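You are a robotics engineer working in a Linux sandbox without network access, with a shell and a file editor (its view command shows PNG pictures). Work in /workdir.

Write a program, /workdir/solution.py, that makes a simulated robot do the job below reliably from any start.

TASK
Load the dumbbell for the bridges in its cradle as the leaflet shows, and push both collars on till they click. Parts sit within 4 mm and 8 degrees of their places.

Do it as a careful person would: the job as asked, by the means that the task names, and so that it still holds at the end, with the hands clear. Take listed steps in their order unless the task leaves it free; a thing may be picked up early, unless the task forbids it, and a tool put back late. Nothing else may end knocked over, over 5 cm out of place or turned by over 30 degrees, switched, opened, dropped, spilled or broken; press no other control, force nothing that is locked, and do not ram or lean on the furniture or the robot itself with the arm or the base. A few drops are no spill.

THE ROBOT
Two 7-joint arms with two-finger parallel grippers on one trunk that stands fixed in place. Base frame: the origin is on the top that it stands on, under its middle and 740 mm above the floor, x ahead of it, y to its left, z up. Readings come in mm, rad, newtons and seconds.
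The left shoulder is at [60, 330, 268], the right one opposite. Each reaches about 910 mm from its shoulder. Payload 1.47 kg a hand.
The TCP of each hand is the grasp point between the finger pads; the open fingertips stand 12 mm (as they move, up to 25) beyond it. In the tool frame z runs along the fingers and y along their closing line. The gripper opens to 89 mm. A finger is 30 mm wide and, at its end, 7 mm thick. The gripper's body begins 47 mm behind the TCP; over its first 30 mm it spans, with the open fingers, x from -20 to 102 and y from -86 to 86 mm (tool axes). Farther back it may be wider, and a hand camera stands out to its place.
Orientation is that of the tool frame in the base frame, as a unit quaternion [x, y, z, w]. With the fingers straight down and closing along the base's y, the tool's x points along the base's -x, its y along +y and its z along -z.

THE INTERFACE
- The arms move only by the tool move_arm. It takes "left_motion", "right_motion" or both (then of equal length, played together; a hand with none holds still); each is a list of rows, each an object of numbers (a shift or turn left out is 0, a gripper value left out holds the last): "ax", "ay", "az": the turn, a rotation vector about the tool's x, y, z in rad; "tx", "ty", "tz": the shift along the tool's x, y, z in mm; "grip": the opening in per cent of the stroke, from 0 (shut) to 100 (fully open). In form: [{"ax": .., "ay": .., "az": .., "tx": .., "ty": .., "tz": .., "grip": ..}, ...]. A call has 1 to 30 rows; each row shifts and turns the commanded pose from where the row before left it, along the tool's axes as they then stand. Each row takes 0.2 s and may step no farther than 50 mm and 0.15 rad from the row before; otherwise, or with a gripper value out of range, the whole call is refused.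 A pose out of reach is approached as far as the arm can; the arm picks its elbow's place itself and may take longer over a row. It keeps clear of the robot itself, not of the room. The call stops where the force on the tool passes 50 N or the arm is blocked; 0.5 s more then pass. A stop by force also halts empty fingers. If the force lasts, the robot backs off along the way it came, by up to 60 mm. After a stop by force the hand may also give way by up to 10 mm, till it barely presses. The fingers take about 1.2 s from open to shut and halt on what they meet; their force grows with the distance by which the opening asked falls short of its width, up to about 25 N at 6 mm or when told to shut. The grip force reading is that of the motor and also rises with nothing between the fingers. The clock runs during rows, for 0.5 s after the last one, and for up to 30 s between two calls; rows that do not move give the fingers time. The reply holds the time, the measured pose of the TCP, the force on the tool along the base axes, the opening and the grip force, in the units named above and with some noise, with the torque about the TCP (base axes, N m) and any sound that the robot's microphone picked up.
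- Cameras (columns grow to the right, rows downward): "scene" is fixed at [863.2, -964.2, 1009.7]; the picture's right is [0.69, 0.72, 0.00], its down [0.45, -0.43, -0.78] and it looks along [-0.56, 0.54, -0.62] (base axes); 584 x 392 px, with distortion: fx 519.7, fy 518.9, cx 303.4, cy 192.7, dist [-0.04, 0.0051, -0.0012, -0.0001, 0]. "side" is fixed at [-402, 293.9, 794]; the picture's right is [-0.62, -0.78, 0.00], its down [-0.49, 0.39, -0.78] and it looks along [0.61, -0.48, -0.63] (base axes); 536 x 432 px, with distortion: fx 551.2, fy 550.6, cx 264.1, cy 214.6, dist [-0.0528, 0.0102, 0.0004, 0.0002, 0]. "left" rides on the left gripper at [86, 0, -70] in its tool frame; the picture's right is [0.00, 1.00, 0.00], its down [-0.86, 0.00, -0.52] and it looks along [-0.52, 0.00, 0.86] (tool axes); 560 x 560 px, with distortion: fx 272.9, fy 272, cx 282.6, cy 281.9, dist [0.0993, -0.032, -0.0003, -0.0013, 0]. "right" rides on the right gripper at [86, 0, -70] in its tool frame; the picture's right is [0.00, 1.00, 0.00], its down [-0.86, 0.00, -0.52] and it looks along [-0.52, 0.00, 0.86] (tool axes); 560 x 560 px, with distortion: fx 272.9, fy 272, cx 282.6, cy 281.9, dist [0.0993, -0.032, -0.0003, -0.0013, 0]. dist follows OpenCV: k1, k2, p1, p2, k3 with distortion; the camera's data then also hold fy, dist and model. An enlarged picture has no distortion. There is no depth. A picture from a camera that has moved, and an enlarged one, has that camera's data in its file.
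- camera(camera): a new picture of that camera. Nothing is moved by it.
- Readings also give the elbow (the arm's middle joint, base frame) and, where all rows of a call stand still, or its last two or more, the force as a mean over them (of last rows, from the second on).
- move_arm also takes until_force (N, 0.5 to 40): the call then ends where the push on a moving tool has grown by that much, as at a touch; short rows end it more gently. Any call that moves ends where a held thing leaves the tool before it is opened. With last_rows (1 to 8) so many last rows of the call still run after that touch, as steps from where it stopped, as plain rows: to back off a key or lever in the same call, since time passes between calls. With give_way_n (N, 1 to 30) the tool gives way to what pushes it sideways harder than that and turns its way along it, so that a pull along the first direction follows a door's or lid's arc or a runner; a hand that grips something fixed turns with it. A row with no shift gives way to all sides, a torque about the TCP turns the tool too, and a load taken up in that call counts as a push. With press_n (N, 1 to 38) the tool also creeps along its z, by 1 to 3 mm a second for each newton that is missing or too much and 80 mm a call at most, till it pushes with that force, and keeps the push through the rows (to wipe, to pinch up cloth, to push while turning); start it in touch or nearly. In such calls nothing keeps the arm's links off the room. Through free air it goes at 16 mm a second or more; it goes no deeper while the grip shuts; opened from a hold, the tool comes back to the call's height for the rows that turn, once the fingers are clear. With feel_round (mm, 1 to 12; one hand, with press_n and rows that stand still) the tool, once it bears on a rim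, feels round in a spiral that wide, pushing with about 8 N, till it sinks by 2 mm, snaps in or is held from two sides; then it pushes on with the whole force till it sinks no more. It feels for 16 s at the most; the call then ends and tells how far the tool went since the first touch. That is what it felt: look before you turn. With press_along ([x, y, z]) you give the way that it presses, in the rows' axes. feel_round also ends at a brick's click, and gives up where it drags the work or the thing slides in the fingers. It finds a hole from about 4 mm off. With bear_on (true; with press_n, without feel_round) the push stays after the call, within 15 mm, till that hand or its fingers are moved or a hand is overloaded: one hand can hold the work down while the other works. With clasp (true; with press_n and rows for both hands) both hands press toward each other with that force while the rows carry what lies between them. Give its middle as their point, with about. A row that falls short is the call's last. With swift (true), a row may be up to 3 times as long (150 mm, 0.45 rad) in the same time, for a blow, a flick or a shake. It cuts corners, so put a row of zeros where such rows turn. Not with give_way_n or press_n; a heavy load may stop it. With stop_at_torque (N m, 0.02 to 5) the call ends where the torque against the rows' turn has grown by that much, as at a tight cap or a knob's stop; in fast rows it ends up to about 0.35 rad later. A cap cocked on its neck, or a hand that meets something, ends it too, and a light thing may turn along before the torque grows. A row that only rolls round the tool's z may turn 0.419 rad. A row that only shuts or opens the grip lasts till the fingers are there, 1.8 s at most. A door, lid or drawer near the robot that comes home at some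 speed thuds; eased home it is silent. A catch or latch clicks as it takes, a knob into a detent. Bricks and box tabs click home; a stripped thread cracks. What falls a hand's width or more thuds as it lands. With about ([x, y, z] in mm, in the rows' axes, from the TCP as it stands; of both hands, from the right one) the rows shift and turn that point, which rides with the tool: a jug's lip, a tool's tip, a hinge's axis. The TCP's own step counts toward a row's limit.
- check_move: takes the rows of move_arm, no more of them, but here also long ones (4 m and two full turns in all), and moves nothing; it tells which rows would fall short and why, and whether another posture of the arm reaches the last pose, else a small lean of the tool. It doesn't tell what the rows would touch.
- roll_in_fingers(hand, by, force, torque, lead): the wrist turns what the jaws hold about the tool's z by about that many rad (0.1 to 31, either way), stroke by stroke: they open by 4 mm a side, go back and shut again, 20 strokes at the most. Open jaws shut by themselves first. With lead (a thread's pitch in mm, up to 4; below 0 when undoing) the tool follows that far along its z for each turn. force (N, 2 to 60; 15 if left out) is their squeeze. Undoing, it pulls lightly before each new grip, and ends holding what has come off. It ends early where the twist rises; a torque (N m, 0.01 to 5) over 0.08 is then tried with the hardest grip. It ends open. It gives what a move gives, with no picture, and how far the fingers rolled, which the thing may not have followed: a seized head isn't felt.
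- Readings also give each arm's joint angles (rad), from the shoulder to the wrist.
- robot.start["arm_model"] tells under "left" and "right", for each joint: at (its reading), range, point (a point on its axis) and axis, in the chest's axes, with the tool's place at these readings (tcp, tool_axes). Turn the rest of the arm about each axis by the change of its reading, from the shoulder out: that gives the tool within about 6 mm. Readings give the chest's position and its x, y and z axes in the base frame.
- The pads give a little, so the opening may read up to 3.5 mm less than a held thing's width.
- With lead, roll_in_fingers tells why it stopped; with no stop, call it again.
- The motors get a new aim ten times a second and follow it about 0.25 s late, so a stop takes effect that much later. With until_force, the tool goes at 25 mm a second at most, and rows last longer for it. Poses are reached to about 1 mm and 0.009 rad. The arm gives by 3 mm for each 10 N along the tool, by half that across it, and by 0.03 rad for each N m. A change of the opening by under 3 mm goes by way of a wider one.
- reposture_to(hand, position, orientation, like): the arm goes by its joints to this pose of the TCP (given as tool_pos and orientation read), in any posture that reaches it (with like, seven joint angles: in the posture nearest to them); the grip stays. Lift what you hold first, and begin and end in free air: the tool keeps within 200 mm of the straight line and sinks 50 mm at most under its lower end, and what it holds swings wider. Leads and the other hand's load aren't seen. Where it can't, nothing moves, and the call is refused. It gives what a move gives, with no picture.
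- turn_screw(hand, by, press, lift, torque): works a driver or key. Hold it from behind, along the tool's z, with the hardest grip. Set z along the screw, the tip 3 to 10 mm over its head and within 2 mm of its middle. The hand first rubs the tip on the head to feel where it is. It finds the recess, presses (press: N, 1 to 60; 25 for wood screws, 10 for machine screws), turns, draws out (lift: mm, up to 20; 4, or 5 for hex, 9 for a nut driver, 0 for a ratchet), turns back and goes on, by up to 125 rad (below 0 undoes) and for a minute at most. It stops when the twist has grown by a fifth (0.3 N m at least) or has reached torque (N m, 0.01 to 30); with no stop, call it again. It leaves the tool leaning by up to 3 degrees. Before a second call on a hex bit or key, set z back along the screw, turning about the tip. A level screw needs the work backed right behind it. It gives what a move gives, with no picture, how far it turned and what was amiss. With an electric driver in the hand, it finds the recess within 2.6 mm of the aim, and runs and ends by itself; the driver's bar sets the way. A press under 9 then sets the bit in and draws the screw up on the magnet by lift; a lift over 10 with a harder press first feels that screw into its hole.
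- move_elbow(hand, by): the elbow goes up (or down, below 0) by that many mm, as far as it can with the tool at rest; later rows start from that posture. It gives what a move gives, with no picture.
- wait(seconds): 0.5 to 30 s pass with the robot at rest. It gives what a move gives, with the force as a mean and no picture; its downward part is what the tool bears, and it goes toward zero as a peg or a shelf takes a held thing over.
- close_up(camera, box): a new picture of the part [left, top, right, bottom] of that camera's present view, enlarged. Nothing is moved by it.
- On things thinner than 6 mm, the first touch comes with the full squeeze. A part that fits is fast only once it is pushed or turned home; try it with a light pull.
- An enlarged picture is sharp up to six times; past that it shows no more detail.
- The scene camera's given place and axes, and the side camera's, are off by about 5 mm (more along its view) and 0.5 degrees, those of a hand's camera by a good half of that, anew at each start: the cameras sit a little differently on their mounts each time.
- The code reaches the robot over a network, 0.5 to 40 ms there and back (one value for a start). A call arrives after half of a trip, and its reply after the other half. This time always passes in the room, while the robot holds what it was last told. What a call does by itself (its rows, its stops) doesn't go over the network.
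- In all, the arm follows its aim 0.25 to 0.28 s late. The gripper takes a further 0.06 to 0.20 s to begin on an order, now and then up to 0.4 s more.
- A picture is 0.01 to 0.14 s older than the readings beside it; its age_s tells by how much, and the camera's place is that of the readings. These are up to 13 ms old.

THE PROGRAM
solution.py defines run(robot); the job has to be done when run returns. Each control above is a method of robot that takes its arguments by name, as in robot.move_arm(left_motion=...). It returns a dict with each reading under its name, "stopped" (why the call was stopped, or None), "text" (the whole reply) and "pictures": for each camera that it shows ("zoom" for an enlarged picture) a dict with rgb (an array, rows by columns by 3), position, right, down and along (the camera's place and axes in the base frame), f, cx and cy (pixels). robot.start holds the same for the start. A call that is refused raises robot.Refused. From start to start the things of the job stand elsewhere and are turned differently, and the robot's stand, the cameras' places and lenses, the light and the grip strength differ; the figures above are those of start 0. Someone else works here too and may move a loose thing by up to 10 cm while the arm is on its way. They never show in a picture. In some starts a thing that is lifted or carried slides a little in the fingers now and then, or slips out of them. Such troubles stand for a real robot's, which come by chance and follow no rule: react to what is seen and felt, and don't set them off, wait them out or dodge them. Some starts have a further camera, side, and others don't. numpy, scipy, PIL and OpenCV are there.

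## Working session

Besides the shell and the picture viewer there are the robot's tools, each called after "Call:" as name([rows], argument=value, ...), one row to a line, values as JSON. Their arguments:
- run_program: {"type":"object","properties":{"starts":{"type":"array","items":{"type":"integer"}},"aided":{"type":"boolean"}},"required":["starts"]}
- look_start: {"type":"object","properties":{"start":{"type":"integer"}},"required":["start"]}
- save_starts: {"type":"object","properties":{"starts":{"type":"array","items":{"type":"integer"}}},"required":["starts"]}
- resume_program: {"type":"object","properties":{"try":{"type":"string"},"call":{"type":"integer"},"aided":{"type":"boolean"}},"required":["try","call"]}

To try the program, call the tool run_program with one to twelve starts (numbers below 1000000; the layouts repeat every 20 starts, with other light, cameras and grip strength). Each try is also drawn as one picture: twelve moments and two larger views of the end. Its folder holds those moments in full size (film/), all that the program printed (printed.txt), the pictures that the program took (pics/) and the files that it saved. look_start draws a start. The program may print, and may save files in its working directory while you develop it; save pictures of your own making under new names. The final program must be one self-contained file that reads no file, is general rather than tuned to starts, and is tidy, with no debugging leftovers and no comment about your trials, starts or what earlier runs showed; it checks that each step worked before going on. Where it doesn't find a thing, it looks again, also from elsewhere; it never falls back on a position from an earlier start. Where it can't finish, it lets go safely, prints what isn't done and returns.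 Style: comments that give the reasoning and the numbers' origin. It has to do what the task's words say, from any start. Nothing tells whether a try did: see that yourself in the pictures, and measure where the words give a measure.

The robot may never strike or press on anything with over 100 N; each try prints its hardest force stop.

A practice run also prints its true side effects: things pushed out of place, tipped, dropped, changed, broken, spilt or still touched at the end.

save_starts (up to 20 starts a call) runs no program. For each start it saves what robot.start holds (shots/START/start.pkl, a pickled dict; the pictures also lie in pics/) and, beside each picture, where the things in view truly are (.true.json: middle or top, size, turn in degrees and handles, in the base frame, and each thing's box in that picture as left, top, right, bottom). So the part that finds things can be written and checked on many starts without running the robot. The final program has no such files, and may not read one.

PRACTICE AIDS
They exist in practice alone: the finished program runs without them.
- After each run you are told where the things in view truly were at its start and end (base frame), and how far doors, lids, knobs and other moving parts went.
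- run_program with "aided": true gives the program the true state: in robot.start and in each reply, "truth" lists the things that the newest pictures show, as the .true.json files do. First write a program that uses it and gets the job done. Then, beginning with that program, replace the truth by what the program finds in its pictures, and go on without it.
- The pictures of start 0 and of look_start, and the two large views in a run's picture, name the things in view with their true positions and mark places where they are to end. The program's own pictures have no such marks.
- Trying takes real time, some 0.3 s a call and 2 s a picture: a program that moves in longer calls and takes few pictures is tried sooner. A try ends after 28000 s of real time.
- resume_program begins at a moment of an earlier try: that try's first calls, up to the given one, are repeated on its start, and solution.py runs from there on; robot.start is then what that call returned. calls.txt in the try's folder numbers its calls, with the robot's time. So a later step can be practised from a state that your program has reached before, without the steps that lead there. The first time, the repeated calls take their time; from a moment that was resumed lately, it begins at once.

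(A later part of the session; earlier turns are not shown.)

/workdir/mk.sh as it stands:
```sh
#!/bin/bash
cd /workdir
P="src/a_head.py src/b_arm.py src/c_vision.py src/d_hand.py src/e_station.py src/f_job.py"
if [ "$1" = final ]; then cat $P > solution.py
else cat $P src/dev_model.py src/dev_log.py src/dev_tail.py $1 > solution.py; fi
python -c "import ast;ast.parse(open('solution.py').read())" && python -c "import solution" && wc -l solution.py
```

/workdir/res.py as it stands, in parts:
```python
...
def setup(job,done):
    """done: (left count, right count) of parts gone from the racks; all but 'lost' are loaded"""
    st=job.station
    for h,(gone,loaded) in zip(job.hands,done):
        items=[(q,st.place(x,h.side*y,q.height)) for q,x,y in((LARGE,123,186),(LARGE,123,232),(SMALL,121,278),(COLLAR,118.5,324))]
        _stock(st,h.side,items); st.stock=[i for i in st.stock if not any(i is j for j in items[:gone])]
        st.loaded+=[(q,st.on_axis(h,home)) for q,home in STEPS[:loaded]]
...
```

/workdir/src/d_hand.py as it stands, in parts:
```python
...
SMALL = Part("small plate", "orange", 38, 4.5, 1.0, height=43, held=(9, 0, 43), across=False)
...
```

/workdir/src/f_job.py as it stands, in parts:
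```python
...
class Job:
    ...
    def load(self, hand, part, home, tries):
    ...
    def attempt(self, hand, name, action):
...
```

```bash
cd /workdir && sed -n 241,470p src/f_job.py; cat src/dev_log.py src/dev_tail.py; cat sh.py sv.py
```

```text
        R = self.usual(hand, part, self.lean(hand, part))
        hand.carry(part.width, station.on_axis(hand, before) - R @ held, R)
        return held, R

    def lean(self, hand, part):
        """At the sleeve the wrist leans forward, off the mast and, where that is near, off the pedestal."""
        tight = self.station.room(hand) < 140
        if part is COLLAR:
            return 43 if tight else 25
        return 32 if tight else 18

    def thread(self, hand, part, held, R, stop):
        """Slide the held part on till its middle is at stop; returns how far out it is then."""
        station, outward = self.station, self.station.outward(hand)
        start = TIP + PLAY + part.half + 3.5
        aside = np.zeros(3)
        for attempt in range(9):
            held = self.part_in_hand(hand, part, held)
            before = station.on_axis(hand, start) + aside
            hand.line(before - R @ held, R, step=6)
            hand.settle(before, held)
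            rest = hand.feel()
            for _ in range(4):  # the bevels give knocks that end a row, though nothing is in the way
                arrived = hand.shift((stop - station.along(hand, held)) * outward, step=3, touch=10)
                push = hand.feel() - rest
                hand.check_hold(part.width)
                if arrived or push @ outward > 5:
                    break
            if arrived or station.along(hand, held) < TIP - PLAY - part.half - 3:
                return station.along(hand, held)
            hand.shift((start - station.along(hand, held)) * outward, step=4)
            across = push - (push @ outward) * outward
            if np.linalg.norm(across) > 2:  # on a bevel, which pushes it toward the middle
                aside = aside + 1.5 * unit(across)
            else:  # flat on the face: try round about
                aside = station.axes @ turn(Y, 135 * attempt) @ [0, 0, 3 + attempt / 3]
        raise Again(f"the {part.name} does not go on the sleeve")

    def push_home(self, hand, part, now, home):
        """Push with a finger on either side of the sleeve, so that the part cannot cock and jam."""
        station, outward = self.station, self.station.outward(hand)
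        R = self.usual(hand, COLLAR, self.lean(hand, COLLAR))
        reach = part.half + 15.4  # from the part's middle to the TCP: half a finger's width
        start = station.on_axis(hand, now + reach + 7) - 14 * R[:, 2]
        hand.travel(start - 85 * R[:, 2], R)
        hand.open_to(32)
        hand.reach_in(start)

        def gap():
            return station.along(hand, 0 * Z) - reach - home

        hand.clicked = False
        missed = hand.shift(-(gap() + PLAY + 4) * outward, step=2.5, touch=7)
        # Where a plate stays out, the bar is off centre; that slides back at 10 to 16 N. The arm gives
        # some 5 mm under such a push, hence the small steps. A collar's catch takes at under 5 N.
        for _ in range(12):
            if missed or (hand.clicked if part is COLLAR else gap() < 0.9) or hand.force @ outward > 24:
                break
            hand.shift(-1.2 * outward)
        short = gap()
        hand.shift(8 * outward, step=4)
        hand.shift(-90 * R[:, 2], step=15)
        if missed and short < -PLAY - 2:
            raise Again(f"the {part.name} is not on the sleeve")
        if short > PLAY + 1 or part is COLLAR and not hand.clicked:
            raise Again(f"the {part.name} is not home")

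    def load(self, hand, part, home, tries):
        station = self.station
        stock = [item for item in station.stock if item[0] is part and hand.side * station.local(item[1])[1] > 0]
        if stock and not tries:
            item = min(stock, key=lambda item: abs(station.local(item[1])[1]))
            station.stock = [other for other in station.stock if other is not item]
            p, turned = item[1], station.axes
        else:
            p, turned = self.find_stray(hand, part)
        x, y, z = station.local(p)
        now = hand.side * y
        if math.hypot(x, z - AXIS_HEIGHT) > 6 or not 0 < now < TIP + PLAY + part.half / 2:
            held = self.pick(hand, part, p, turned)
            if held is None:
                self.stand_up(hand, part, p, turned)
                raise Again(f"the {part.name} had to be stood up")
            held, R = self.bring(hand, part, held)
            # The inner finger and its opening take 20 mm beside a plate, and 9 beside a collar.
            now = self.thread(hand, part, held, R, home + (9.5 if part is COLLAR else 20))
            hand.release(part.width + 8, 60)
        self.push_home(hand, part, now, home)
        station.loaded.append((part, station.on_axis(hand, home)))

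    # ------------------------------------------------ a part that slipped out and fell over

    def stand_up(self, hand, part, p, turned):
        if part is LARGE:  # it is wider than the jaws open
            self.tip_up(hand, part, self.drag(hand, part, p))
        else:
            self.turn_up(hand, part, p, turned)

    def turn_up(self, hand, part, p, turned):
        """Take it across its rim, turn it by a right angle and stand it on the table.

        The camera must not come within 60 degrees of pointing down, so the hand begins with the
        wrist leant 25 degrees toward the camera, and ends leant 65 degrees away from it.
        """
        station, width = self.station, 2 * part.radius
        up = turned[:, 1] * np.sign(turned[2, 1])
        level = Rotation.align_vectors([up], [Z])[0].as_matrix()
        corner = np.array([15, 0, fingertip(width)])  # the fingers' lowest; it goes 1.5 mm over the support
        grips = []
        for yaw in range(0, 360, 15):
            flat = level @ attitude(yaw)
            R = flat @ turn(Y, -25)
            grips.append((p + flat @ [3, 0, part.half - 1.5] - R @ corner, R))
        flat = station.pose(180 + 90 * hand.side)
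        grip = station.best_grip(hand, grips, width + 12, flat @ turn(Y, -25))
        if grip is None:
            raise Trouble(f"the {part.name} lies where the fingers have no room")
        hand.open_to(width + 12)
        offset = grip[0] - p
        p = self.confirm(hand, part, p, turned, grip)
        hand.take(p + offset, width)
        held = hand.R.T @ (p - hand.p) * [1, 0, 1]
        points = np.r_[gripper(width), (p + part.shape[0][::3] @ turned.T - hand.p) @ hand.R]
        spot, R = station.place(120, hand.side * 90, part.radius + 14), flat @ turn(Y, -25)
        for pose in station.low_way(points, hand.aim, (spot - R @ held, R)):
            hand.carry(width, *pose)
        R = flat @ turn(Y, 65)
        hand.carry(width, spot - R @ held, R)
        hand.shift(-22 * Z, step=3, touch=3)
        hand.check_hold(width)
        hand.open_to(width + 6)
        hand.feel()  # between the fingers it comes to rest
        hand.release(width + 10, 40)
        hand.shift(120 * Z)

    def drag(self, hand, part, p):
        """With a corner of the fingers in its hole, slide it to before the rack's inner end; returns its place."""
        station = self.station
        if hand.side not in station.rack_ends:
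            raise Trouble(f"there is no rack to tip the {part.name} up against")
        x, end = station.rack_ends[hand.side]
        x0, y0, _ = station.local(p)
        y1 = np.clip(y0, part.radius + 8 - end, end - part.radius - 8)
        way = [station.place(*at, p[2]) for at in ((x0, y1), (x, y1), (x, hand.side * (end - part.radius - 14)))]
        opening, grips = 8, []  # so spread, the corner wedges in the hole 2 mm above the table
        for yaw in range(0, 360, 15):
            for lean in (40, -25):
                R = attitude(yaw) @ turn(Y, lean)
                grips.append((p + Z - R @ [-15 * np.sign(lean), 0, fingertip(opening)], R))
        grip = station.best_grip(hand, grips, opening, station.pose(180), [q - p for q in way])
        if grip is None:
            raise Trouble(f"the {part.name} lies where the fingers have no room")
        hand.open_to(opening)
        hand.travel(grip[0] - 75 * grip[1][:, 2], grip[1])
        hand.reach_in(grip[0])
        hand.shift(-8 * Z, step=2, touch=3)
        for q in way:
            to = np.r_[(q + grip[0] - p)[:2], hand.aim[0][2]]
            if np.linalg.norm(to - hand.aim[0]) > 5:
                hand.line(to, step=3, press=4)
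        hand.shift(130 * Z)
        return np.r_[way[-1][:2], part.half]

    def tip_up(self, hand, part, p):
        """Press the flat plate against the rack's end, and swing its near edge up till it stands there."""
        outward = self.station.outward(hand)
        R = self.station.pose(180 - 90 * hand.side)
        opening = 30  # two fingers apart keep it from rolling aside
        start = np.r_[(p - (part.radius + 15 + 12) * outward)[:2], fingertip(opening) + 2]
        hand.open_to(opening)
        hand.travel(start + 110 * Z, R)
        hand.reach_in(start)
        hand.settle(start)
        if hand.shift(45 * outward, step=3, touch=10):
            raise Again(f"the {part.name} is not at the rack")
        # The arc round the far edge is 5 mm too tight: the arm's give makes that a push of 12 N,
        # and its friction lifts the edge. The plate's thickness keeps the arc 7 mm off the wall.
        span = part.radius + math.sqrt(part.radius ** 2 - (opening / 2) ** 2)
        foot = hand.aim[0] + span * outward
        for angle in np.radians([0, 10, 20, 30, 45, 60, 75, 90]):
            hand.line(foot - ((span - 5) * math.cos(angle) + 7 * math.sin(angle)) * outward
                      + (span - 5) * math.sin(angle) * Z, step=4)
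        hand.shift(-20 * outward + 10 * Z, step=5)

    # ------------------------------------------------------------------------- the whole

    def attempt(self, hand, name, action):
        for tries in range(TRIES):
            try:
                action(tries)
            except (Again, self.robot.Refused) as why:
                print(f"{name}: {why}")
                hand.let_go()
            else:
                self.missing.remove(name)
                return self.park(hand)
        raise Trouble(f"{TRIES} attempts at {name} failed")

    def do(self):
        self.find_cradle()
        self.attempt(self.left, "the bar", lambda tries: self.seat_bar(self.left))
        hands = list(self.hands)
        for part, home in STEPS:
            for hand in hands:
                self.attempt(hand, f"the {hand.name} {part.name} at {home:.0f} mm",
                             lambda tries: self.load(hand, part, home, tries))
            hands.reverse()


def run(robot):
    job = Job(robot)
    try:
        job.do()
        print("The dumbbell is loaded, and both collars clicked.")
    except (Trouble, Again, robot.Refused) as why:
        print(f"Stopped: {why}. Not in place: {', '.join(job.missing)}.")
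        for hand in job.hands:
            hand.let_go()

np.set_printoptions(precision=2, suppress=True, linewidth=200)
import pickle
class Spy:
    """dev only: logs calls"""
    def __init__(s,robot,verbose=True):
        s.r=robot; s.start=robot.start; s.Refused=robot.Refused; s.n=0; s.verbose=verbose; s.truth=robot.start.get('truth')
        s.link=Linkage(ARM_MODEL['left'],[0,0,268]) if 'arm_model' not in robot.start else Linkage(robot.start['arm_model']['left'],robot.start['chest position'])
        s.maxW=0; s.log=open('log.txt','w')
    def __getattr__(s,name):
        f=getattr(s.r,name)
        def g(**kw):
            s.n+=1
            try: r=f(**kw)
            except s.Refused as e:
                print(s.n,name,'REFUSED',e,file=s.log,flush=True); raise
            if 'truth' in r:
                old={} if not s.truth else {(t['name'],tuple(t['centre'])) for t in s.truth}
                ch=[(t['name'].split()[0],*map(int,t['centre']),int(t['yaw']),t['tilt']) for t in r['truth'] if (t['name'],tuple(t['centre'])) not in old]
                s.truth=r['truth']
                if ch and name not in('camera','close_up'): print('      changed',ch,file=s.log,flush=True)
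            if name in('camera','close_up'):
                s.pic=dict(r['pictures'].get('zoom',{}))
                print(s.n,name,kw,file=s.log,flush=True)
            elif 'left_tool_pos' in r:
                W=s.link.forward(np.array(r['left_joint angles']))[2]; s.maxW=max(s.maxW,W)
                h=kw.get('hand') or ('left' if 'left_motion' in kw else 'right' if 'right_motion' in kw else getattr(s,'h','left')); s.h=h
                extra=[l for l in r['text'].split('\n') if not l.startswith(('left_','right_','time','chest','left joints','right joints','stopped','head pan'))]
                print(s.n,'%.0fs'%r['time'],name[:4],h[0],r[h+'_tool_pos'],'F',r[h+'_ft_force'],'M',r[h+'_moment'],'w',r[h+'_width'],'q',np.array(r[h+'_joint angles']),'W%d'%W,(r['stopped'] or '').replace('the force on the tool changed by as much as was asked','UNTIL')[:110],extra or '',file=s.log,flush=True)
            else: print(s.n,name,r['text'][:300],file=s.log,flush=True)
            return r
        return g
    def say(s,*a): print('   ',*a,file=s.log,flush=True)
    def T(s,only=None):
        s.camera(camera='scene')
        s.say('T',[(t['name'].split()[0],*map(int,t['centre']),int(t['yaw']),t['tilt']) for t in s.truth or [] if t['name']!='leaflet' and t['centre'][0]<200 or (only and only in t['name'])])

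_run, _fit, _look = run, fit, Hand.look
SPY=None; VIEWS=[]
def fit(views, shape, shade, p, R, *a, **k):
    import inspect
    out=_fit(views, shape, shade, p, R, *a, **k)
    who=inspect.stack()[1].function
    near=sorted(SPY.truth or [],key=lambda t:np.linalg.norm(np.array(t['centre'])-out[0]))[:1]
    SPY.say('FIT',who,'v%d'%(len(VIEWS)-1),out[0],'moved',out[0]-p,'axis',out[1][:,1],'share %.2f'%out[2],[(t['name'].split()[0],t['centre'],t['yaw'],t['tilt']) for t in near])
    for v in VIEWS[-len(views):]: v.update(who=who,p0=p,R0=R,p=out[0],R=out[1],shape=shape)
    return out
def look(self,*a,**k):
    v=_look(self,*a,**k); VIEWS.append(dict(pic=SPY.pic,mount=self.mount,tp=self.p,tR=self.R,hand=self.name,n=SPY.n,truth=SPY.truth,gain=self.gain)); return v
Hand.look=look
_bih=Job.bar_in_hand
def bih(hand,held):
    out=_bih(hand,held); SPY.say('BARHELD',held,out,out is not None and hand.where(out),[t['centre'] for t in SPY.truth or [] if 'bar' in t['name']]); return out
Job.bar_in_hand=staticmethod(bih)
_print=print
def print(*a,**k):
    if 'file' not in k and SPY: _print('    PRINT',*a,file=SPY.log,flush=True)
    _print(*a,**k)
_stock=Station.add_rack
def add_rack(self,side,stock):
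    SPY.say('STOCK',[(q.name,p.round().tolist()) for q,p in stock]); _stock(self,side,stock)
Station.add_rack=add_rack
def run(robot):
    global SPY
    SPY=Spy(robot)
    try: _run(SPY)
    finally:
        for v in VIEWS: v['pic']['rgb']=cv2.imencode('.jpg',v['pic']['rgb'],[1,96])[1]
        pickle.dump(VIEWS,open('views.pkl','wb')); print('calls',SPY.n,'maxW %.0f'%SPY.maxW)
import sys,re
# compact log view: python sh.py run [from] [to]
f='runs/%s/log.txt'%sys.argv[1]; a=int(sys.argv[2]) if len(sys.argv)>2 else 0; b=int(sys.argv[3]) if len(sys.argv)>3 else 10**6
n=0
for l in open(f):
    m=re.match(r'(\d+) ',l)
    if m: n=int(m.group(1))
    if not a<=n<=b or re.match(r'\d+ (camera|close_up)',l): continue
    l=re.sub(r' q \[[^\]]*\]','',l.rstrip()); l=re.sub(r'; the commanded pose.*?(?=\[|$)',' ',l); l=re.sub(r"\[.head pan[^]]*\].\]","",l); l=l.replace("stopped in row","row").replace(', ',',')
    print(l[:330])
# python sv.py RUN [who|indices...] : draw saved views with the fitted outline
exec(open('src/a_head.py').read()+open('src/c_vision.py').read()+open('src/d_hand.py').read().split('class Hand')[0])
exec(open('tv1.py').read().split("if __name__")[0].split('\n',1)[1])
def views(run):
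    V=pickle.load(open('runs/%s/views.pkl'%run,'rb'))
    for v in V: v['pic']['rgb']=cv2.imdecode(v['pic']['rgb'],1)
    return V
if __name__=='__main__':
    V=views(sys.argv[1]); sel=sys.argv[2:]; ims=[]
    for i,v in enumerate(V):
        if str(i) in sel or v.get('who') in sel:
            w=View(v['pic'],v['mount'],v.get('gain',1.0)); im=draw(w,v['shape'],v['p'],v['R']) if 'who' in v else Image.fromarray(v['pic']['rgb'])
            ImageDraw.Draw(im).text((4,4),'%d %s'%(i,v.get('who')),fill=(255,255,0)); ims.append(im)
    n=len(ims); ims=[i.resize((560,560) if n<=6 else (400,400)) for i in ims]; montage(ims,min(n,3) if n<=6 else 4,'tmp/a.png')
```

Call:
resume_program(try="020_start14", call=91, aided=true)

```text
start 14: the program ran to its end; ended at 276 s after 90 calls; force stops 0; side effects: none; picture: runs/024_start14/film.png
truly, at the start (base frame, mm): dumbbell bar middle [248.0, -20.0, 20.0], turned -170.0 degrees; large weight plate middle [248.0, 186.0, 53.0], turned 180.0 degrees; large weight plate middle [248.0, 232.0, 53.0], turned 180.0 degrees; small weight plate middle [247.0, 278.0, 43.0], turned 180.0 degrees; large weight plate middle [248.0, -186.0, 53.0], turned 180.0 degrees; large weight plate middle [247.0, -232.0, 53.0], turned 180.0 degrees; small weight plate middle [243.0, -278.0, 43.0], turned 0.0 degrees; lock collar middle [243.0, 324.0, 37.0], turned 180.0 degrees; lock collar middle [243.0, -324.0, 37.0], turned 0.0 degrees; leaflet middle [412.0, -23.0, 133.0], turned -91.0 degrees; leaflet middle [671.0, 0.0, 133.0], turned 90.0 degrees
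truly, at the end (base frame, mm): dumbbell bar middle [125.0, -2.0, 62.0], turned 180.0 degrees; large weight plate middle [126.0, 69.0, 61.0], turned 180.0 degrees; large weight plate middle [248.0, 232.0, 53.0], turned 180.0 degrees; small weight plate middle [247.0, 278.0, 43.0], turned 180.0 degrees; large weight plate middle [248.0, -186.0, 53.0], turned 180.0 degrees; large weight plate middle [247.0, -232.0, 53.0], turned 180.0 degrees; small weight plate middle [243.0, -278.0, 43.0], turned 0.0 degrees; lock collar middle [243.0, 324.0, 37.0], turned 180.0 degrees; lock collar middle [243.0, -324.0, 37.0], turned 0.0 degrees; leaflet middle [412.0, -23.0, 133.0], turned -91.0 degrees
x: the large plate had to be stood up
calls 87 maxW 486
```

View /workdir/runs/024_start14/film.png

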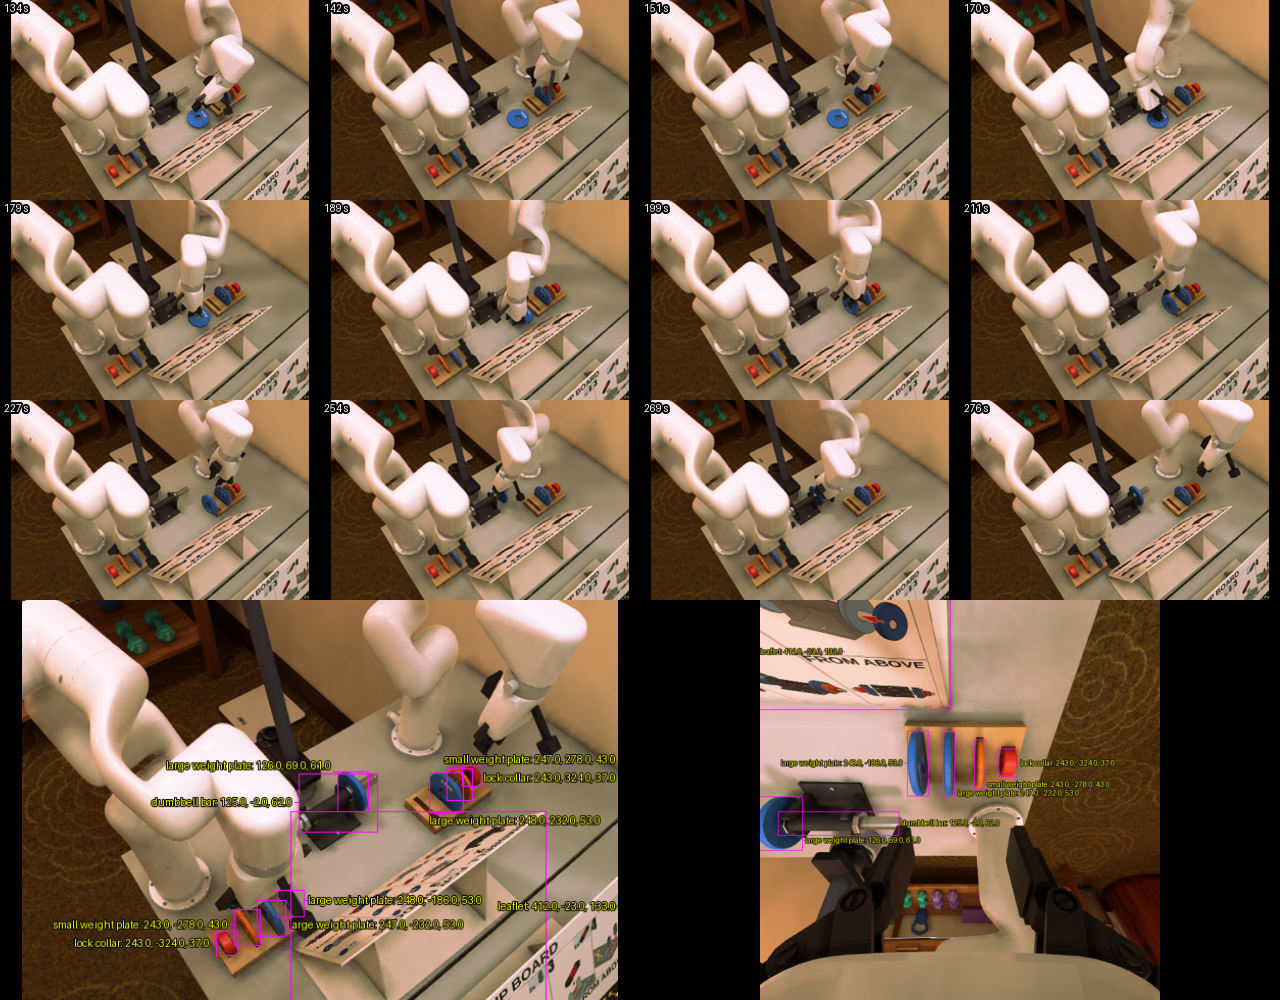

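```bash
cd /workdir && python sh.py 024_start14 | cut -c1-220
```

```text
1 138s repo l [274.7,175.3,226.8] F [0.8,0.5,0.1] M [-0.02,-0.01,-0.04] w 59.4 W338
2 139s repo l [300.4,249.6,260.0] F [-0.2,-0.8,0.0] M [0.03,-0.02,-0.01] w 59.4 W334
3 140s wait l [300.3,249.6,259.7] F [0.5,0.8,-0.1] M [0.0,0.02,0.0] w 59.4 W334
5 142s repo l [281.9,158.7,229.4] F [0.2,-0.5,0.9] M [0.03,-0.02,-0.01] w 59.4 W350
      changed [('leaflet',671,0,133,90,0)]
6 143s repo l [263.5,68.3,200.2] F [-0.6,0.2,0.1] M [0.03,-0.03,0.01] w 59.4 W350
7 144s wait l [263.4,68.4,200.1] F [0.4,-0.6,0.4] M [0.0,0.04,0.02] w 59.4 W350
9 147s repo l [298.0,102.5,200.4] F [-0.5,0.6,-0.3] M [-0.03,0.03,0.03] w 59.4 W355
10 148s wait l [297.9,102.5,200.4] F [0.6,-0.8,0.4] M [-0.01,0.02,-0.01] w 59.4 W355
12 151s repo l [263.3,137.8,200.3] F [0.2,-0.7,0.4] M [0.01,-0.01,0.02] w 59.4 W342
13 152s wait l [263.2,138.1,200.0] F [0.0,-0.5,0.6] M [-0.01,-0.03,0.0] w 59.4 W342
    FIT locate v3 [247.35  91.26   5.99] moved [-1.24 -0.15  0.99] axis [-0.04 -0.01  1.  ] share 0.87 [('large',[248.0,92.0,6.0],-96.0,0)]
15 161s move l [263.2,138.1,199.9] F [-1.2,0.0,0.1] M [0.0,-0.01,0.02] w 8.2 W342
16 162s repo l [240.7,122.7,164.0] F [-0.1,0.4,-0.3] M [0.03,-0.04,-0.01] w 8.2 W353
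17 164s repo l [217.8,107.1,127.9] F [-0.6,-0.4,-1.2] M [-0.02,-0.02,-0.04] w 8.2 W391
18 165s repo l [194.4,91.4,93.4] F [0.2,-0.1,0.3] M [0.0,0.04,-0.04] w 8.2 W407
19 166s move l [216.8,91.0,66.5] F [-0.7,0.6,0.5] M [0.01,0.02,-0.01] w 8.2 W367
      changed [('leaflet',671,0,133,90,0)]
20 168s move l [243.6,91.0,36.1] F [-0.8,-1.0,1.3] M [0.0,0.0,0.01] w 8.2 W328
      changed [('large',248,91,5,-96,0)]
21 170s move l [242.5,91.3,29.9] F [0.3,0.9,0.9] M [-0.04,-0.01,-0.02] w 7.7 W322 row 4 (left hand): UNTIL 
      changed [('large',247,98,5,-98,0)]
22 171s move l [242.3,101.0,29.3] F [0.2,-2.7,2.6] M [-0.03,0.0,0.01] w 7.9 W328
      changed [('large',247,99,6,-98,0)]
23 173s move l [242.4,100.8,158.0] F [-1.3,-0.1,-0.5] M [0.0,-0.02,0.01] w 8.3 W486
24 174s move l [242.4,100.7,157.9] F [0.3,0.6,0.1] M [0.0,-0.01,0.01] w 30.6 W485
      changed [('leaflet',671,0,133,90,0)]
25 177s repo l [244.0,63.5,147.3] F [-0.1,0.5,0.1] M [-0.03,0.01,0.02] w 30.6 W367
26 179s repo l [247.0,27.3,134.7] F [-0.4,-1.0,-0.4] M [-0.02,0.01,0.01] w 30.6 W373
27 180s move l [246.4,26.6,64.6] F [1.8,-0.3,-0.1] M [0.02,-0.01,-0.03] w 30.6 W339
28 181s move l [246.6,27.7,64.4] F [0.0,-0.2,-0.2] M [-0.02,-0.02,0.02] w 30.6 W339
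29 183s move l [246.2,28.2,25.5] F [-0.2,0.2,-0.4] M [-0.01,-0.03,-0.01] w 30.6 W319
30 184s move l [246.2,28.1,25.0] F [0.4,0.3,1.4] M [0.01,-0.04,0.01] w 30.6 W319
      changed [('large',247,117,6,-97,0)]
31 187s move l [247.6,57.5,25.1] F [-0.1,-2.4,-0.6] M [-0.09,0.01,0.06] w 30.6 W334 row 13 (left hand): UNTIL 
32 188s move l [246.9,57.9,25.7] F [-0.8,-13.3,-2.6] M [-0.24,0.04,0.02] w 30.6 W335
      changed [('large',247,117,13,-97,9)]
33 189s move l [247.3,58.2,40.3] F [-1.9,-11.9,-1.8] M [-0.31,0.03,0.2] w 30.5 W343
      changed [('large',247,119,21,-97,20)]
34 191s move l [247.6,61.5,56.7] F [-2.9,-11.7,1.0] M [-0.25,0.04,0.14] w 30.5 W354
      changed [('large',248,122,28,-98,30)]
35 192s move l [248.4,67.6,71.5] F [1.0,-8.9,1.8] M [-0.18,0.0,0.11] w 30.5 W366
      changed [('large',248,129,37,-99,46)]
36 194s move l [248.7,81.1,90.7] F [0.6,-6.8,2.4] M [-0.15,-0.06,0.05] w 30.1 W386
      changed [('large',248,138,44,-103,61)]
37 195s move l [248.6,99.5,105.2] F [0.6,-5.8,5.6] M [-0.02,-0.05,0.05] w 30.7 W406
      changed [('large',247,149,47,-119,77)]
38 198s move l [248.0,121.2,113.9] F [1.4,-1.8,6.6] M [0.07,-0.07,0.02] w 29.9 W425
      changed [('large',245,161,48,153,95)]
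39 199s move l [247.1,144.0,114.0] F [0.3,-0.9,2.0] M [0.03,-0.02,0.02] w 29.9 W439
      changed [('large',244,157,47,-180,90)]
40 201s move l [247.2,125.9,124.2] F [0.7,0.7,-0.1] M [-0.01,-0.04,0.02] w 29.9 W433
    PRINT x: the large plate had to be stood up
41 202s move l [247.2,125.9,124.1] F [-0.6,0.2,-0.1] M [0.01,0.01,0.02] w 39.9 W433
42 204s move l [247.5,124.4,213.2] F [-0.3,-0.3,-0.3] M [-0.01,0.01,-0.01] w 39.9 W459
43 205s repo l [273.3,187.3,237.2] F [-0.3,0.5,-0.5] M [0.02,0.02,0.0] w 39.9 W338
44 207s repo l [300.0,249.6,260.0] F [0.0,0.1,0.1] M [-0.03,-0.02,0.0] w 39.9 W335
45 208s wait l [299.9,249.4,259.9] F [1.0,0.6,0.0] M [0.0,0.0,0.0] w 39.9 W335
47 210s repo l [267.2,178.4,229.9] F [0.3,0.3,0.1] M [0.02,0.01,-0.03] w 39.9 W339
48 211s repo l [234.1,107.0,200.3] F [0.0,-0.2,-0.4] M [-0.04,-0.02,0.0] w 39.9 W355
49 212s wait l [234.7,107.1,200.0] F [0.5,0.4,-0.1] M [0.02,-0.01,-0.01] w 39.9 W355
51 215s repo l [269.5,142.1,200.1] F [0.0,-0.2,-0.6] M [-0.05,0.04,0.03] w 39.9 W350
52 216s wait l [269.4,142.0,200.1] F [0.4,-0.8,-0.2] M [0.02,0.0,0.01] w 39.9 W350
54 219s repo l [235.0,177.1,200.4] F [1.0,-0.7,0.5] M [0.06,0.01,0.0] w 39.9 W343
55 220s wait l [234.8,177.1,200.1] F [0.0,0.5,0.2] M [0.0,-0.05,0.01] w 39.9 W343
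    FIT locate v7 [243.3  157.56  46.19] moved [-0.86  0.29 -0.81] axis [-0.  1.  0.] share 0.83 [('large',[244.0,157.0,47.0],-180.0,90)]
57 227s move l [234.8,177.1,200.0] F [0.0,0.7,-0.2] M [-0.02,0.01,0.0] w 30.0 W343
58 230s repo l [258.8,157.5,164.0] F [-0.4,0.0,0.0] M [0.02,-0.02,0.0] w 30.0 W352
59 231s wait l [258.9,157.4,164.1] F [0.7,1.0,-0.4] M [0.01,0.0,0.03] w 30.0 W352
    FIT confirm v8 [243.24 157.49  46.44] moved [-0.05 -0.07  0.25] axis [-0.  1.  0.] share 1.00 [('large',[244.0,157.0,47.0],-180.0,90)]
61 232s move l [251.2,157.8,129.3] F [0.7,0.3,0.1] M [0.03,-0.03,0.0] w 30.0 W350
62 234s move l [243.2,157.7,90.6] F [0.8,-0.2,0.3] M [0.0,-0.05,0.0] w 30.0 W347
      changed [('large',244,158,47,179,90)]
63 235s move l [243.3,157.7,90.6] F [0.0,-0.4,0.6] M [0.01,-0.01,-0.01] w 10.8 W347
      changed [('large',243,157,87,179,90)]
64 238s move l [242.7,157.3,130.4] F [0.1,0.2,-4.4] M [-0.01,-0.04,0.02] w 10.8 W355
65 240s wait l [242.7,157.2,130.4] F [0.0,0.3,-6.1] M [-0.01,-0.03,-0.02] w 10.8 W354
    FIT part_in_hand v9 [243.3  157.03  87.12] moved [ 0.66 -0.1   0.88] axis [ 0. -1.  0.] share 0.91 [('large',[243.0,157.0,87.0],179.0,90)]
    FIT part_in_hand v9 [243.3  157.03  87.12] moved [ 8.34 -0.05 17.65] axis [ 0. -1.  0.] share 0.91 [('large',[243.0,157.0,87.0],179.0,90)]
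      changed [('large',240,145,88,179,90)]
67 241s move l [239.7,145.4,131.5] F [0.5,-0.7,-4.6] M [0.02,0.0,0.01] w 10.8 W351
      changed [('large',126,143,63,177,90)]
68 246s move l [130.0,143.2,106.5] F [0.3,-0.1,-4.6] M [0.01,0.02,-0.03] w 10.8 W392
69 247s wait l [129.9,143.3,106.2] F [-1.1,-0.2,-3.6] M [-0.02,-0.02,0.01] w 10.8 W392
    FIT part_in_hand v10 [125.6  143.18  62.56] moved [ 0.38 -0.11  0.27] axis [-0. -1.  0.] share 0.92 [('large',[126.0,143.0,63.0],177.0,90)]
    FIT part_in_hand v10 [125.57 143.18  62.52] moved [ 9.73 -0.14 16.1 ] axis [-0. -1.  0.] share 0.92 [('large',[126.0,143.0,63.0],177.0,90)]
      changed [('large',126,142,62,177,90)]
71 248s move l [130.0,141.9,105.7] F [0.1,0.1,-4.1] M [-0.02,-0.04,-0.03] w 10.8 W391
72 250s wait l [130.0,141.9,105.7] F [-0.5,0.5,-4.6] M [0.02,0.01,0.0] w 10.8 W391
      changed [('large',126,90,62,177,90)]
73 254s move l [129.7,90.1,105.4] F [-0.4,0.3,-4.9] M [0.0,-0.02,0.0] w 10.8 W361
74 255s wait l [130.0,89.7,105.8] F [0.6,0.6,-4.5] M [-0.02,0.0,0.0] w 10.8 W361
      changed [('large',126,90,61,180,90)]
75 256s move l [130.1,89.7,105.8] F [0.0,-0.7,0.4] M [-0.04,-0.01,-0.03] w 18.7 W361
76 258s move l [148.6,89.7,163.8] F [-0.1,-0.3,0.4] M [0.02,0.01,0.0] w 18.7 W374
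77 260s repo l [166.7,117.2,151.4] F [-0.7,0.3,0.4] M [0.0,-0.02,0.03] w 18.7 W347
78 261s move l [166.6,117.2,151.3] F [-0.2,0.2,0.0] M [0.03,-0.04,0.04] w 32.1 W347
79 262s move l [148.0,116.4,110.5] F [0.7,0.2,-0.7] M [0.04,0.01,-0.02] w 32.1 W342
80 263s move l [147.4,118.1,109.9] F [0.0,-0.5,0.2] M [0.02,-0.02,0.0] w 32.1 W343
81 264s move l [147.9,117.5,111.0] F [0.3,-0.2,0.4] M [0.0,0.0,0.0] w 32.1 W343
82 266s move l [130.9,118.5,74.0] F [0.7,0.0,-0.1] M [0.01,0.02,0.01] w 32.1 W335
      changed [('dumbbell',125,-2,62,180,90),('large',126,69,61,-174,89)]
83 269s move l [130.4,89.7,75.1] F [-1.4,1.4,-0.3] M [-0.01,0.02,0.0] w 32.1 W325 row 14 (left hand): UNTIL 
84 270s move l [130.9,97.4,75.2] F [-0.4,0.4,0.0] M [-0.02,0.03,-0.01] w 32.1 W328
85 272s move l [168.2,99.1,155.9] F [-0.2,0.2,-0.7] M [0.01,-0.01,-0.04] w 32.1 W346
86 274s repo l [234.2,173.3,208.3] F [0.7,0.6,-0.3] M [0.0,0.04,0.01] w 32.1 W346
87 276s repo l [300.3,249.3,260.3] F [0.0,-0.8,-0.1] M [-0.03,-0.01,0.01] w 32.1 W335
    PRINT calls 87 maxW 486
```

```bash
cd /workdir && python sh.py 019_start7 225 262 | cut -c1-200; sed -n 240,256p runs/019_start7/calls.txt | cut -c1-120; echo; python sh.py 019_start0 330 360 | cut -c1-200; sed -n 340,356p runs/019_start0/calls.txt | cut -c1-120
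```

```text
225 362s repo l [235.3,134.5,208.2] F [-0.6,-0.6,0.2] M [0.01,0.01,0.05] w 31.7 W344
226 363s repo l [299.9,200.4,260.7] F [1.3,-0.3,0.3] M [0.02,0.0,0.03] w 31.7 W347
227 365s move r [299.9,-299.6,259.7] F [-0.3,-0.4,-0.5] M [0.02,0.01,0.02] w 42.2 W347
228 366s repo r [263.1,-329.2,160.3] F [0.2,-0.5,0.0] M [0.03,0.03,-0.02] w 29.4 W347
229 368s wait r [263.0,-329.1,160.4] F [-0.5,-0.3,0.6] M [-0.01,0.0,-0.01] w 29.4 W347
    FIT confirm v25 [ 245.51 -327.48   44.67] moved [-1.28  1.64  1.67] axis [0. 1. 0.] share 0.93 [('small',[243.0,-328.0,43.0],0.0,90)]
231 368s move r [253.7,-326.6,126.5] F [0.5,0.4,0.4] M [-0.03,-0.01,-0.01] w 29.4 W347
232 369s move r [254.2,-327.6,127.3] F [-0.5,0.5,-0.1] M [-0.01,0.0,-0.04] w 29.4 W347
233 371s move r [245.6,-328.3,89.0] F [0.0,-0.4,0.9] M [0.03,0.02,0.0] w 29.4 W347
234 373s move r [245.6,-328.1,89.1] F [-0.8,-0.5,-0.3] M [-0.04,0.0,-0.01] w 9.2 W347
      changed [('small',247,-328,61,-175,90)]
235 376s move r [246.4,-328.1,117.5] F [-0.9,0.1,-3.0] M [0.01,0.0,0.0] w 8.6 W347
      changed [('small',242,-251,30,-91,0)]
236 380s move r [242.4,-249.0,119.8] F [0.2,-0.7,-0.8] M [0.0,0.01,0.04] w 0.2 W347 row 18 (right hand): the held thing left the tool 
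    PRINT the right small plate at 91 mm: it slipped out of the fingers
237 381s move r [242.3,-249.0,119.7] F [-0.8,0.6,0.6] M [0.01,0.0,0.03] w 10.0 W347
238 382s move r [260.1,-248.4,207.3] F [-0.8,-0.7,-0.2] M [0.0,-0.02,0.03] w 10.0 W347
239 383s repo r [300.0,-300.4,260.3] F [-0.1,-0.5,-0.8] M [0.03,0.03,-0.02] w 10.0 W347
240 385s wait r [299.9,-300.0,260.2] F [0.2,-0.3,-0.1] M [-0.02,-0.04,-0.02] w 10.0 W347
242 386s repo r [245.5,-326.3,229.9] F [-0.9,0.1,0.5] M [-0.01,0.0,-0.01] w 10.0 W347
243 387s wait r [245.7,-326.2,230.1] F [0.5,0.2,0.0] M [-0.02,0.02,0.0] w 10.0 W347
245 389s repo r [245.7,-250.9,229.6] F [0.2,-0.4,0.1] M [-0.01,0.04,0.03] w 10.0 W347
246 390s repo r [245.4,-175.1,230.3] F [-0.8,0.0,-0.9] M [0.02,-0.06,0.01] w 10.0 W347
247 391s wait r [245.3,-175.6,230.3] F [0.0,0.7,-0.4] M [-0.03,-0.03,-0.01] w 10.0 W347
    FIT locate v28 [ 243.04 -250.81   29.38] moved [0.58 0.3  0.38] axis [-0.01 -0.    1.  ] share 0.94 [('small',[242.0,-251.0,30.0],-91.0,0)]
    PRINT Stopped: the small plate lies where it cannot be gripped. Not in place: the right small plate at 91 mm,the left collar at 106 mm,the right collar at 106 mm.
249 397s move l [299.8,200.2,260.4] F [0.1,0.8,0.5] M [0.01,-0.01,-0.02] w 42.1 W347
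250 398s move l [299.8,200.1,260.4] F [0.3,-0.2,-0.1] M [0.01,0.0,0.01] w 42.1 W347
251 399s move r [245.3,-175.9,230.0] F [0.3,0.1,0.6] M [0.02,0.01,0.0] w 20.0 W347
252 400s move r [245.3,-175.9,230.0] F [1.1,-0.7,-0.6] M [0.01,0.05,0.03] w 20.0 W347
    PRINT calls 252 maxW 367
240 384.8 s wait
241 384.8 s close_up
242 386.0 s reposture_to
243 387.3 s wait
244 387.3 s close_up
245 388.9 s reposture_to
246 389.9 s reposture_to
247 391.2 s wait
248 391.3 s close_up
249 397.2 s move_arm
250 397.9 s move_arm
251 399.0 s move_arm
252 399.8 s move_arm

330 521s move l [246.2,224.8,72.1] F [-0.2,0.0,-0.2] M [0.01,0.03,-0.02] w 43.3 W349
      changed [('lock',241,80,61,0,90)]
331 527s move l [244.2,78.8,75.5] F [-0.4,0.5,-1.3] M [-0.02,-0.01,-0.01] w 42.7 W331
      changed [('lock',240,49,63,1,90)]
332 529s move l [244.2,47.6,76.7] F [-0.4,-0.2,-1.5] M [0.03,0.03,-0.03] w 42.7 W335
      changed [('dumbbell',125,-98,62,-179,90),('large',123,-17,60,-179,90),('small',123,-7,60,-179,90),('large',126,-169,61,-179,90),('large',126,-180,61,-179,90),('small',126,-190,60,-179,90),('lock
333 534s move l [167.3,47.5,78.1] F [3.9,0.8,0.8] M [-0.01,0.0,0.04] w 42.7 W325 row 20 (left hand): UNTIL 
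    PRINT the left collar at 106 mm: the way was blocked
      changed [('lock',238,52,65,2,90)]
334 538s move l [242.1,51.0,78.8] F [-0.3,-0.6,0.0] M [-0.04,-0.02,-0.02] w 42.7 W333
      changed [('lock',240,199,59,2,90)]
335 544s move l [242.2,197.8,73.5] F [-1.0,-0.5,-0.1] M [0.01,0.01,0.03] w 42.7 W352
      changed [('lock',239,228,59,2,90)]
336 546s move l [240.7,226.6,73.1] F [-0.2,0.7,0.7] M [0.0,-0.02,-0.01] w 42.7 W357
      changed [('lock',239,228,47,2,90)]
337 547s move l [240.9,227.2,61.2] F [-0.5,0.7,1.9] M [0.02,0.02,-0.01] w 42.7 W356 row 4 (left hand): UNTIL 
      changed [('lock',244,210,35,-52,0)]
338 548s move l [240.9,227.1,61.1] F [0.7,-0.7,-0.2] M [-0.04,0.0,0.02] w 52.3 W356
      changed [('lock',243,210,35,-51,0)]
339 550s move l [248.4,226.7,151.5] F [0.2,0.5,0.3] M [-0.01,-0.01,0.0] w 52.3 W362
340 553s repo l [299.2,149.5,260.1] F [0.0,0.3,0.1] M [0.01,0.01,0.03] w 52.3 W346
341 554s wait l [299.1,149.7,260.0] F [0.1,0.8,0.1] M [0.02,-0.03,0.03] w 52.3 W346
343 555s repo l [239.7,137.2,229.8] F [-0.3,-0.3,0.7] M [0.0,0.0,0.02] w 52.3 W339
344 556s wait l [240.2,137.2,230.1] F [0.9,0.2,-0.4] M [0.01,-0.03,-0.02] w 52.3 W339
346 558s repo l [240.2,287.3,229.7] F [0.0,1.1,0.2] M [0.0,0.02,0.01] w 52.3 W343
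347 559s wait l [240.4,287.0,229.8] F [0.2,-0.2,0.1] M [0.0,0.0,0.02] w 52.3 W343
    FIT locate v36 [243.57 209.49  36.05] moved [ 0.01  0.28 -1.95] axis [ 0.68 -0.18  0.71] share 0.77 [('lock',[243.0,210.0,35.0],-51.0,0)]
    PRINT Stopped: the collar lies where it cannot be gripped. Not in place: the left collar at 106 mm.
349 565s move l [240.4,287.0,229.7] F [-0.5,0.1,-0.3] M [0.03,-0.03,0.0] w 62.4 W343
350 566s move l [240.4,287.0,229.7] F [-0.7,0.2,0.2] M [-0.01,0.04,-0.01] w 62.4 W343
351 566s move r [299.6,-350.5,260.1] F [0.5,0.1,-0.7] M [0.0,0.01,0.03] w 41.5 W343
352 567s move r [299.6,-350.5,260.1] F [0.2,0.3,-0.3] M [-0.01,0.02,0.0] w 41.5 W343
    PRINT calls 352 maxW 378
340 552.6 s reposture_to
341 554.0 s wait
342 554.0 s close_up
343 555.2 s reposture_to
344 556.5 s wait
345 556.5 s close_up
346 558.0 s reposture_to
347 559.3 s wait
348 559.3 s close_up
349 564.8 s move_arm
350 565.6 s move_arm
351 566.5 s move_arm
352 567.2 s move_arm
```

```bash
cd /workdir && cat > tmp/b1.py <<'E'
def body(job,spy):
    setup(job,[(3,3),(3,2)]); h=job.right
    job.missing.append('x'); job.attempt(h,'x',lambda t: job.load(h,SMALL,91,1))
E
python res.py 019_start7 tmp/b1.py
```

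```text
1199 solution.py
[125.02765791933452, -49.807463357085105, 0.0]
```

Call:
resume_program(try="019_start7", call=248, aided=true)

```text
start 7: the program ran to its end; ended at 504 s after 70 calls; force stops 0; side effects: none; picture: runs/025_start7/film.png
truly, at the start (base frame, mm): dumbbell bar middle [229.0, -65.0, 20.0], turned -178.0 degrees; large weight plate middle [248.0, 136.0, 53.0], turned 180.0 degrees; large weight plate middle [248.0, 182.0, 53.0], turned -180.0 degrees; small weight plate middle [247.0, 228.0, 43.0], turned 180.0 degrees; large weight plate middle [248.0, -236.0, 53.0], turned 180.0 degrees; large weight plate middle [248.0, -282.0, 53.0], turned 180.0 degrees; small weight plate middle [243.0, -328.0, 43.0], turned 0.0 degrees; lock collar middle [243.0, 274.0, 37.0], turned 180.0 degrees; lock collar middle [243.0, -374.0, 37.0], turned 0.0 degrees; leaflet middle [415.0, -67.0, 133.0], turned -89.0 degrees
truly, at the end (base frame, mm): dumbbell bar middle [124.0, -52.0, 62.0], turned 180.0 degrees; large weight plate middle [124.0, 19.0, 60.0], turned 180.0 degrees; large weight plate middle [124.0, 30.0, 60.0], turned 180.0 degrees; small weight plate middle [124.0, 40.0, 60.0], turned 180.0 degrees; large weight plate middle [124.0, -123.0, 60.0], turned -180.0 degrees; large weight plate middle [124.0, -134.0, 60.0], turned -180.0 degrees; small weight plate middle [242.0, -139.0, 38.0], turned 0.0 degrees; lock collar middle [243.0, 274.0, 37.0], turned -180.0 degrees; lock collar middle [243.0, -374.0, 37.0], turned 0.0 degrees; leaflet middle [415.0, -67.0, 133.0], turned -89.0 degrees
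x: it slipped out of the fingers
x: the small plate had to be stood up
x: it found no way there; nothing moved
x: it found no way there; nothing moved
x: it found no way there; nothing moved
x: it found no way there; nothing moved
Not done: Trouble('6 attempts at x failed')
calls 67 maxW 348
```

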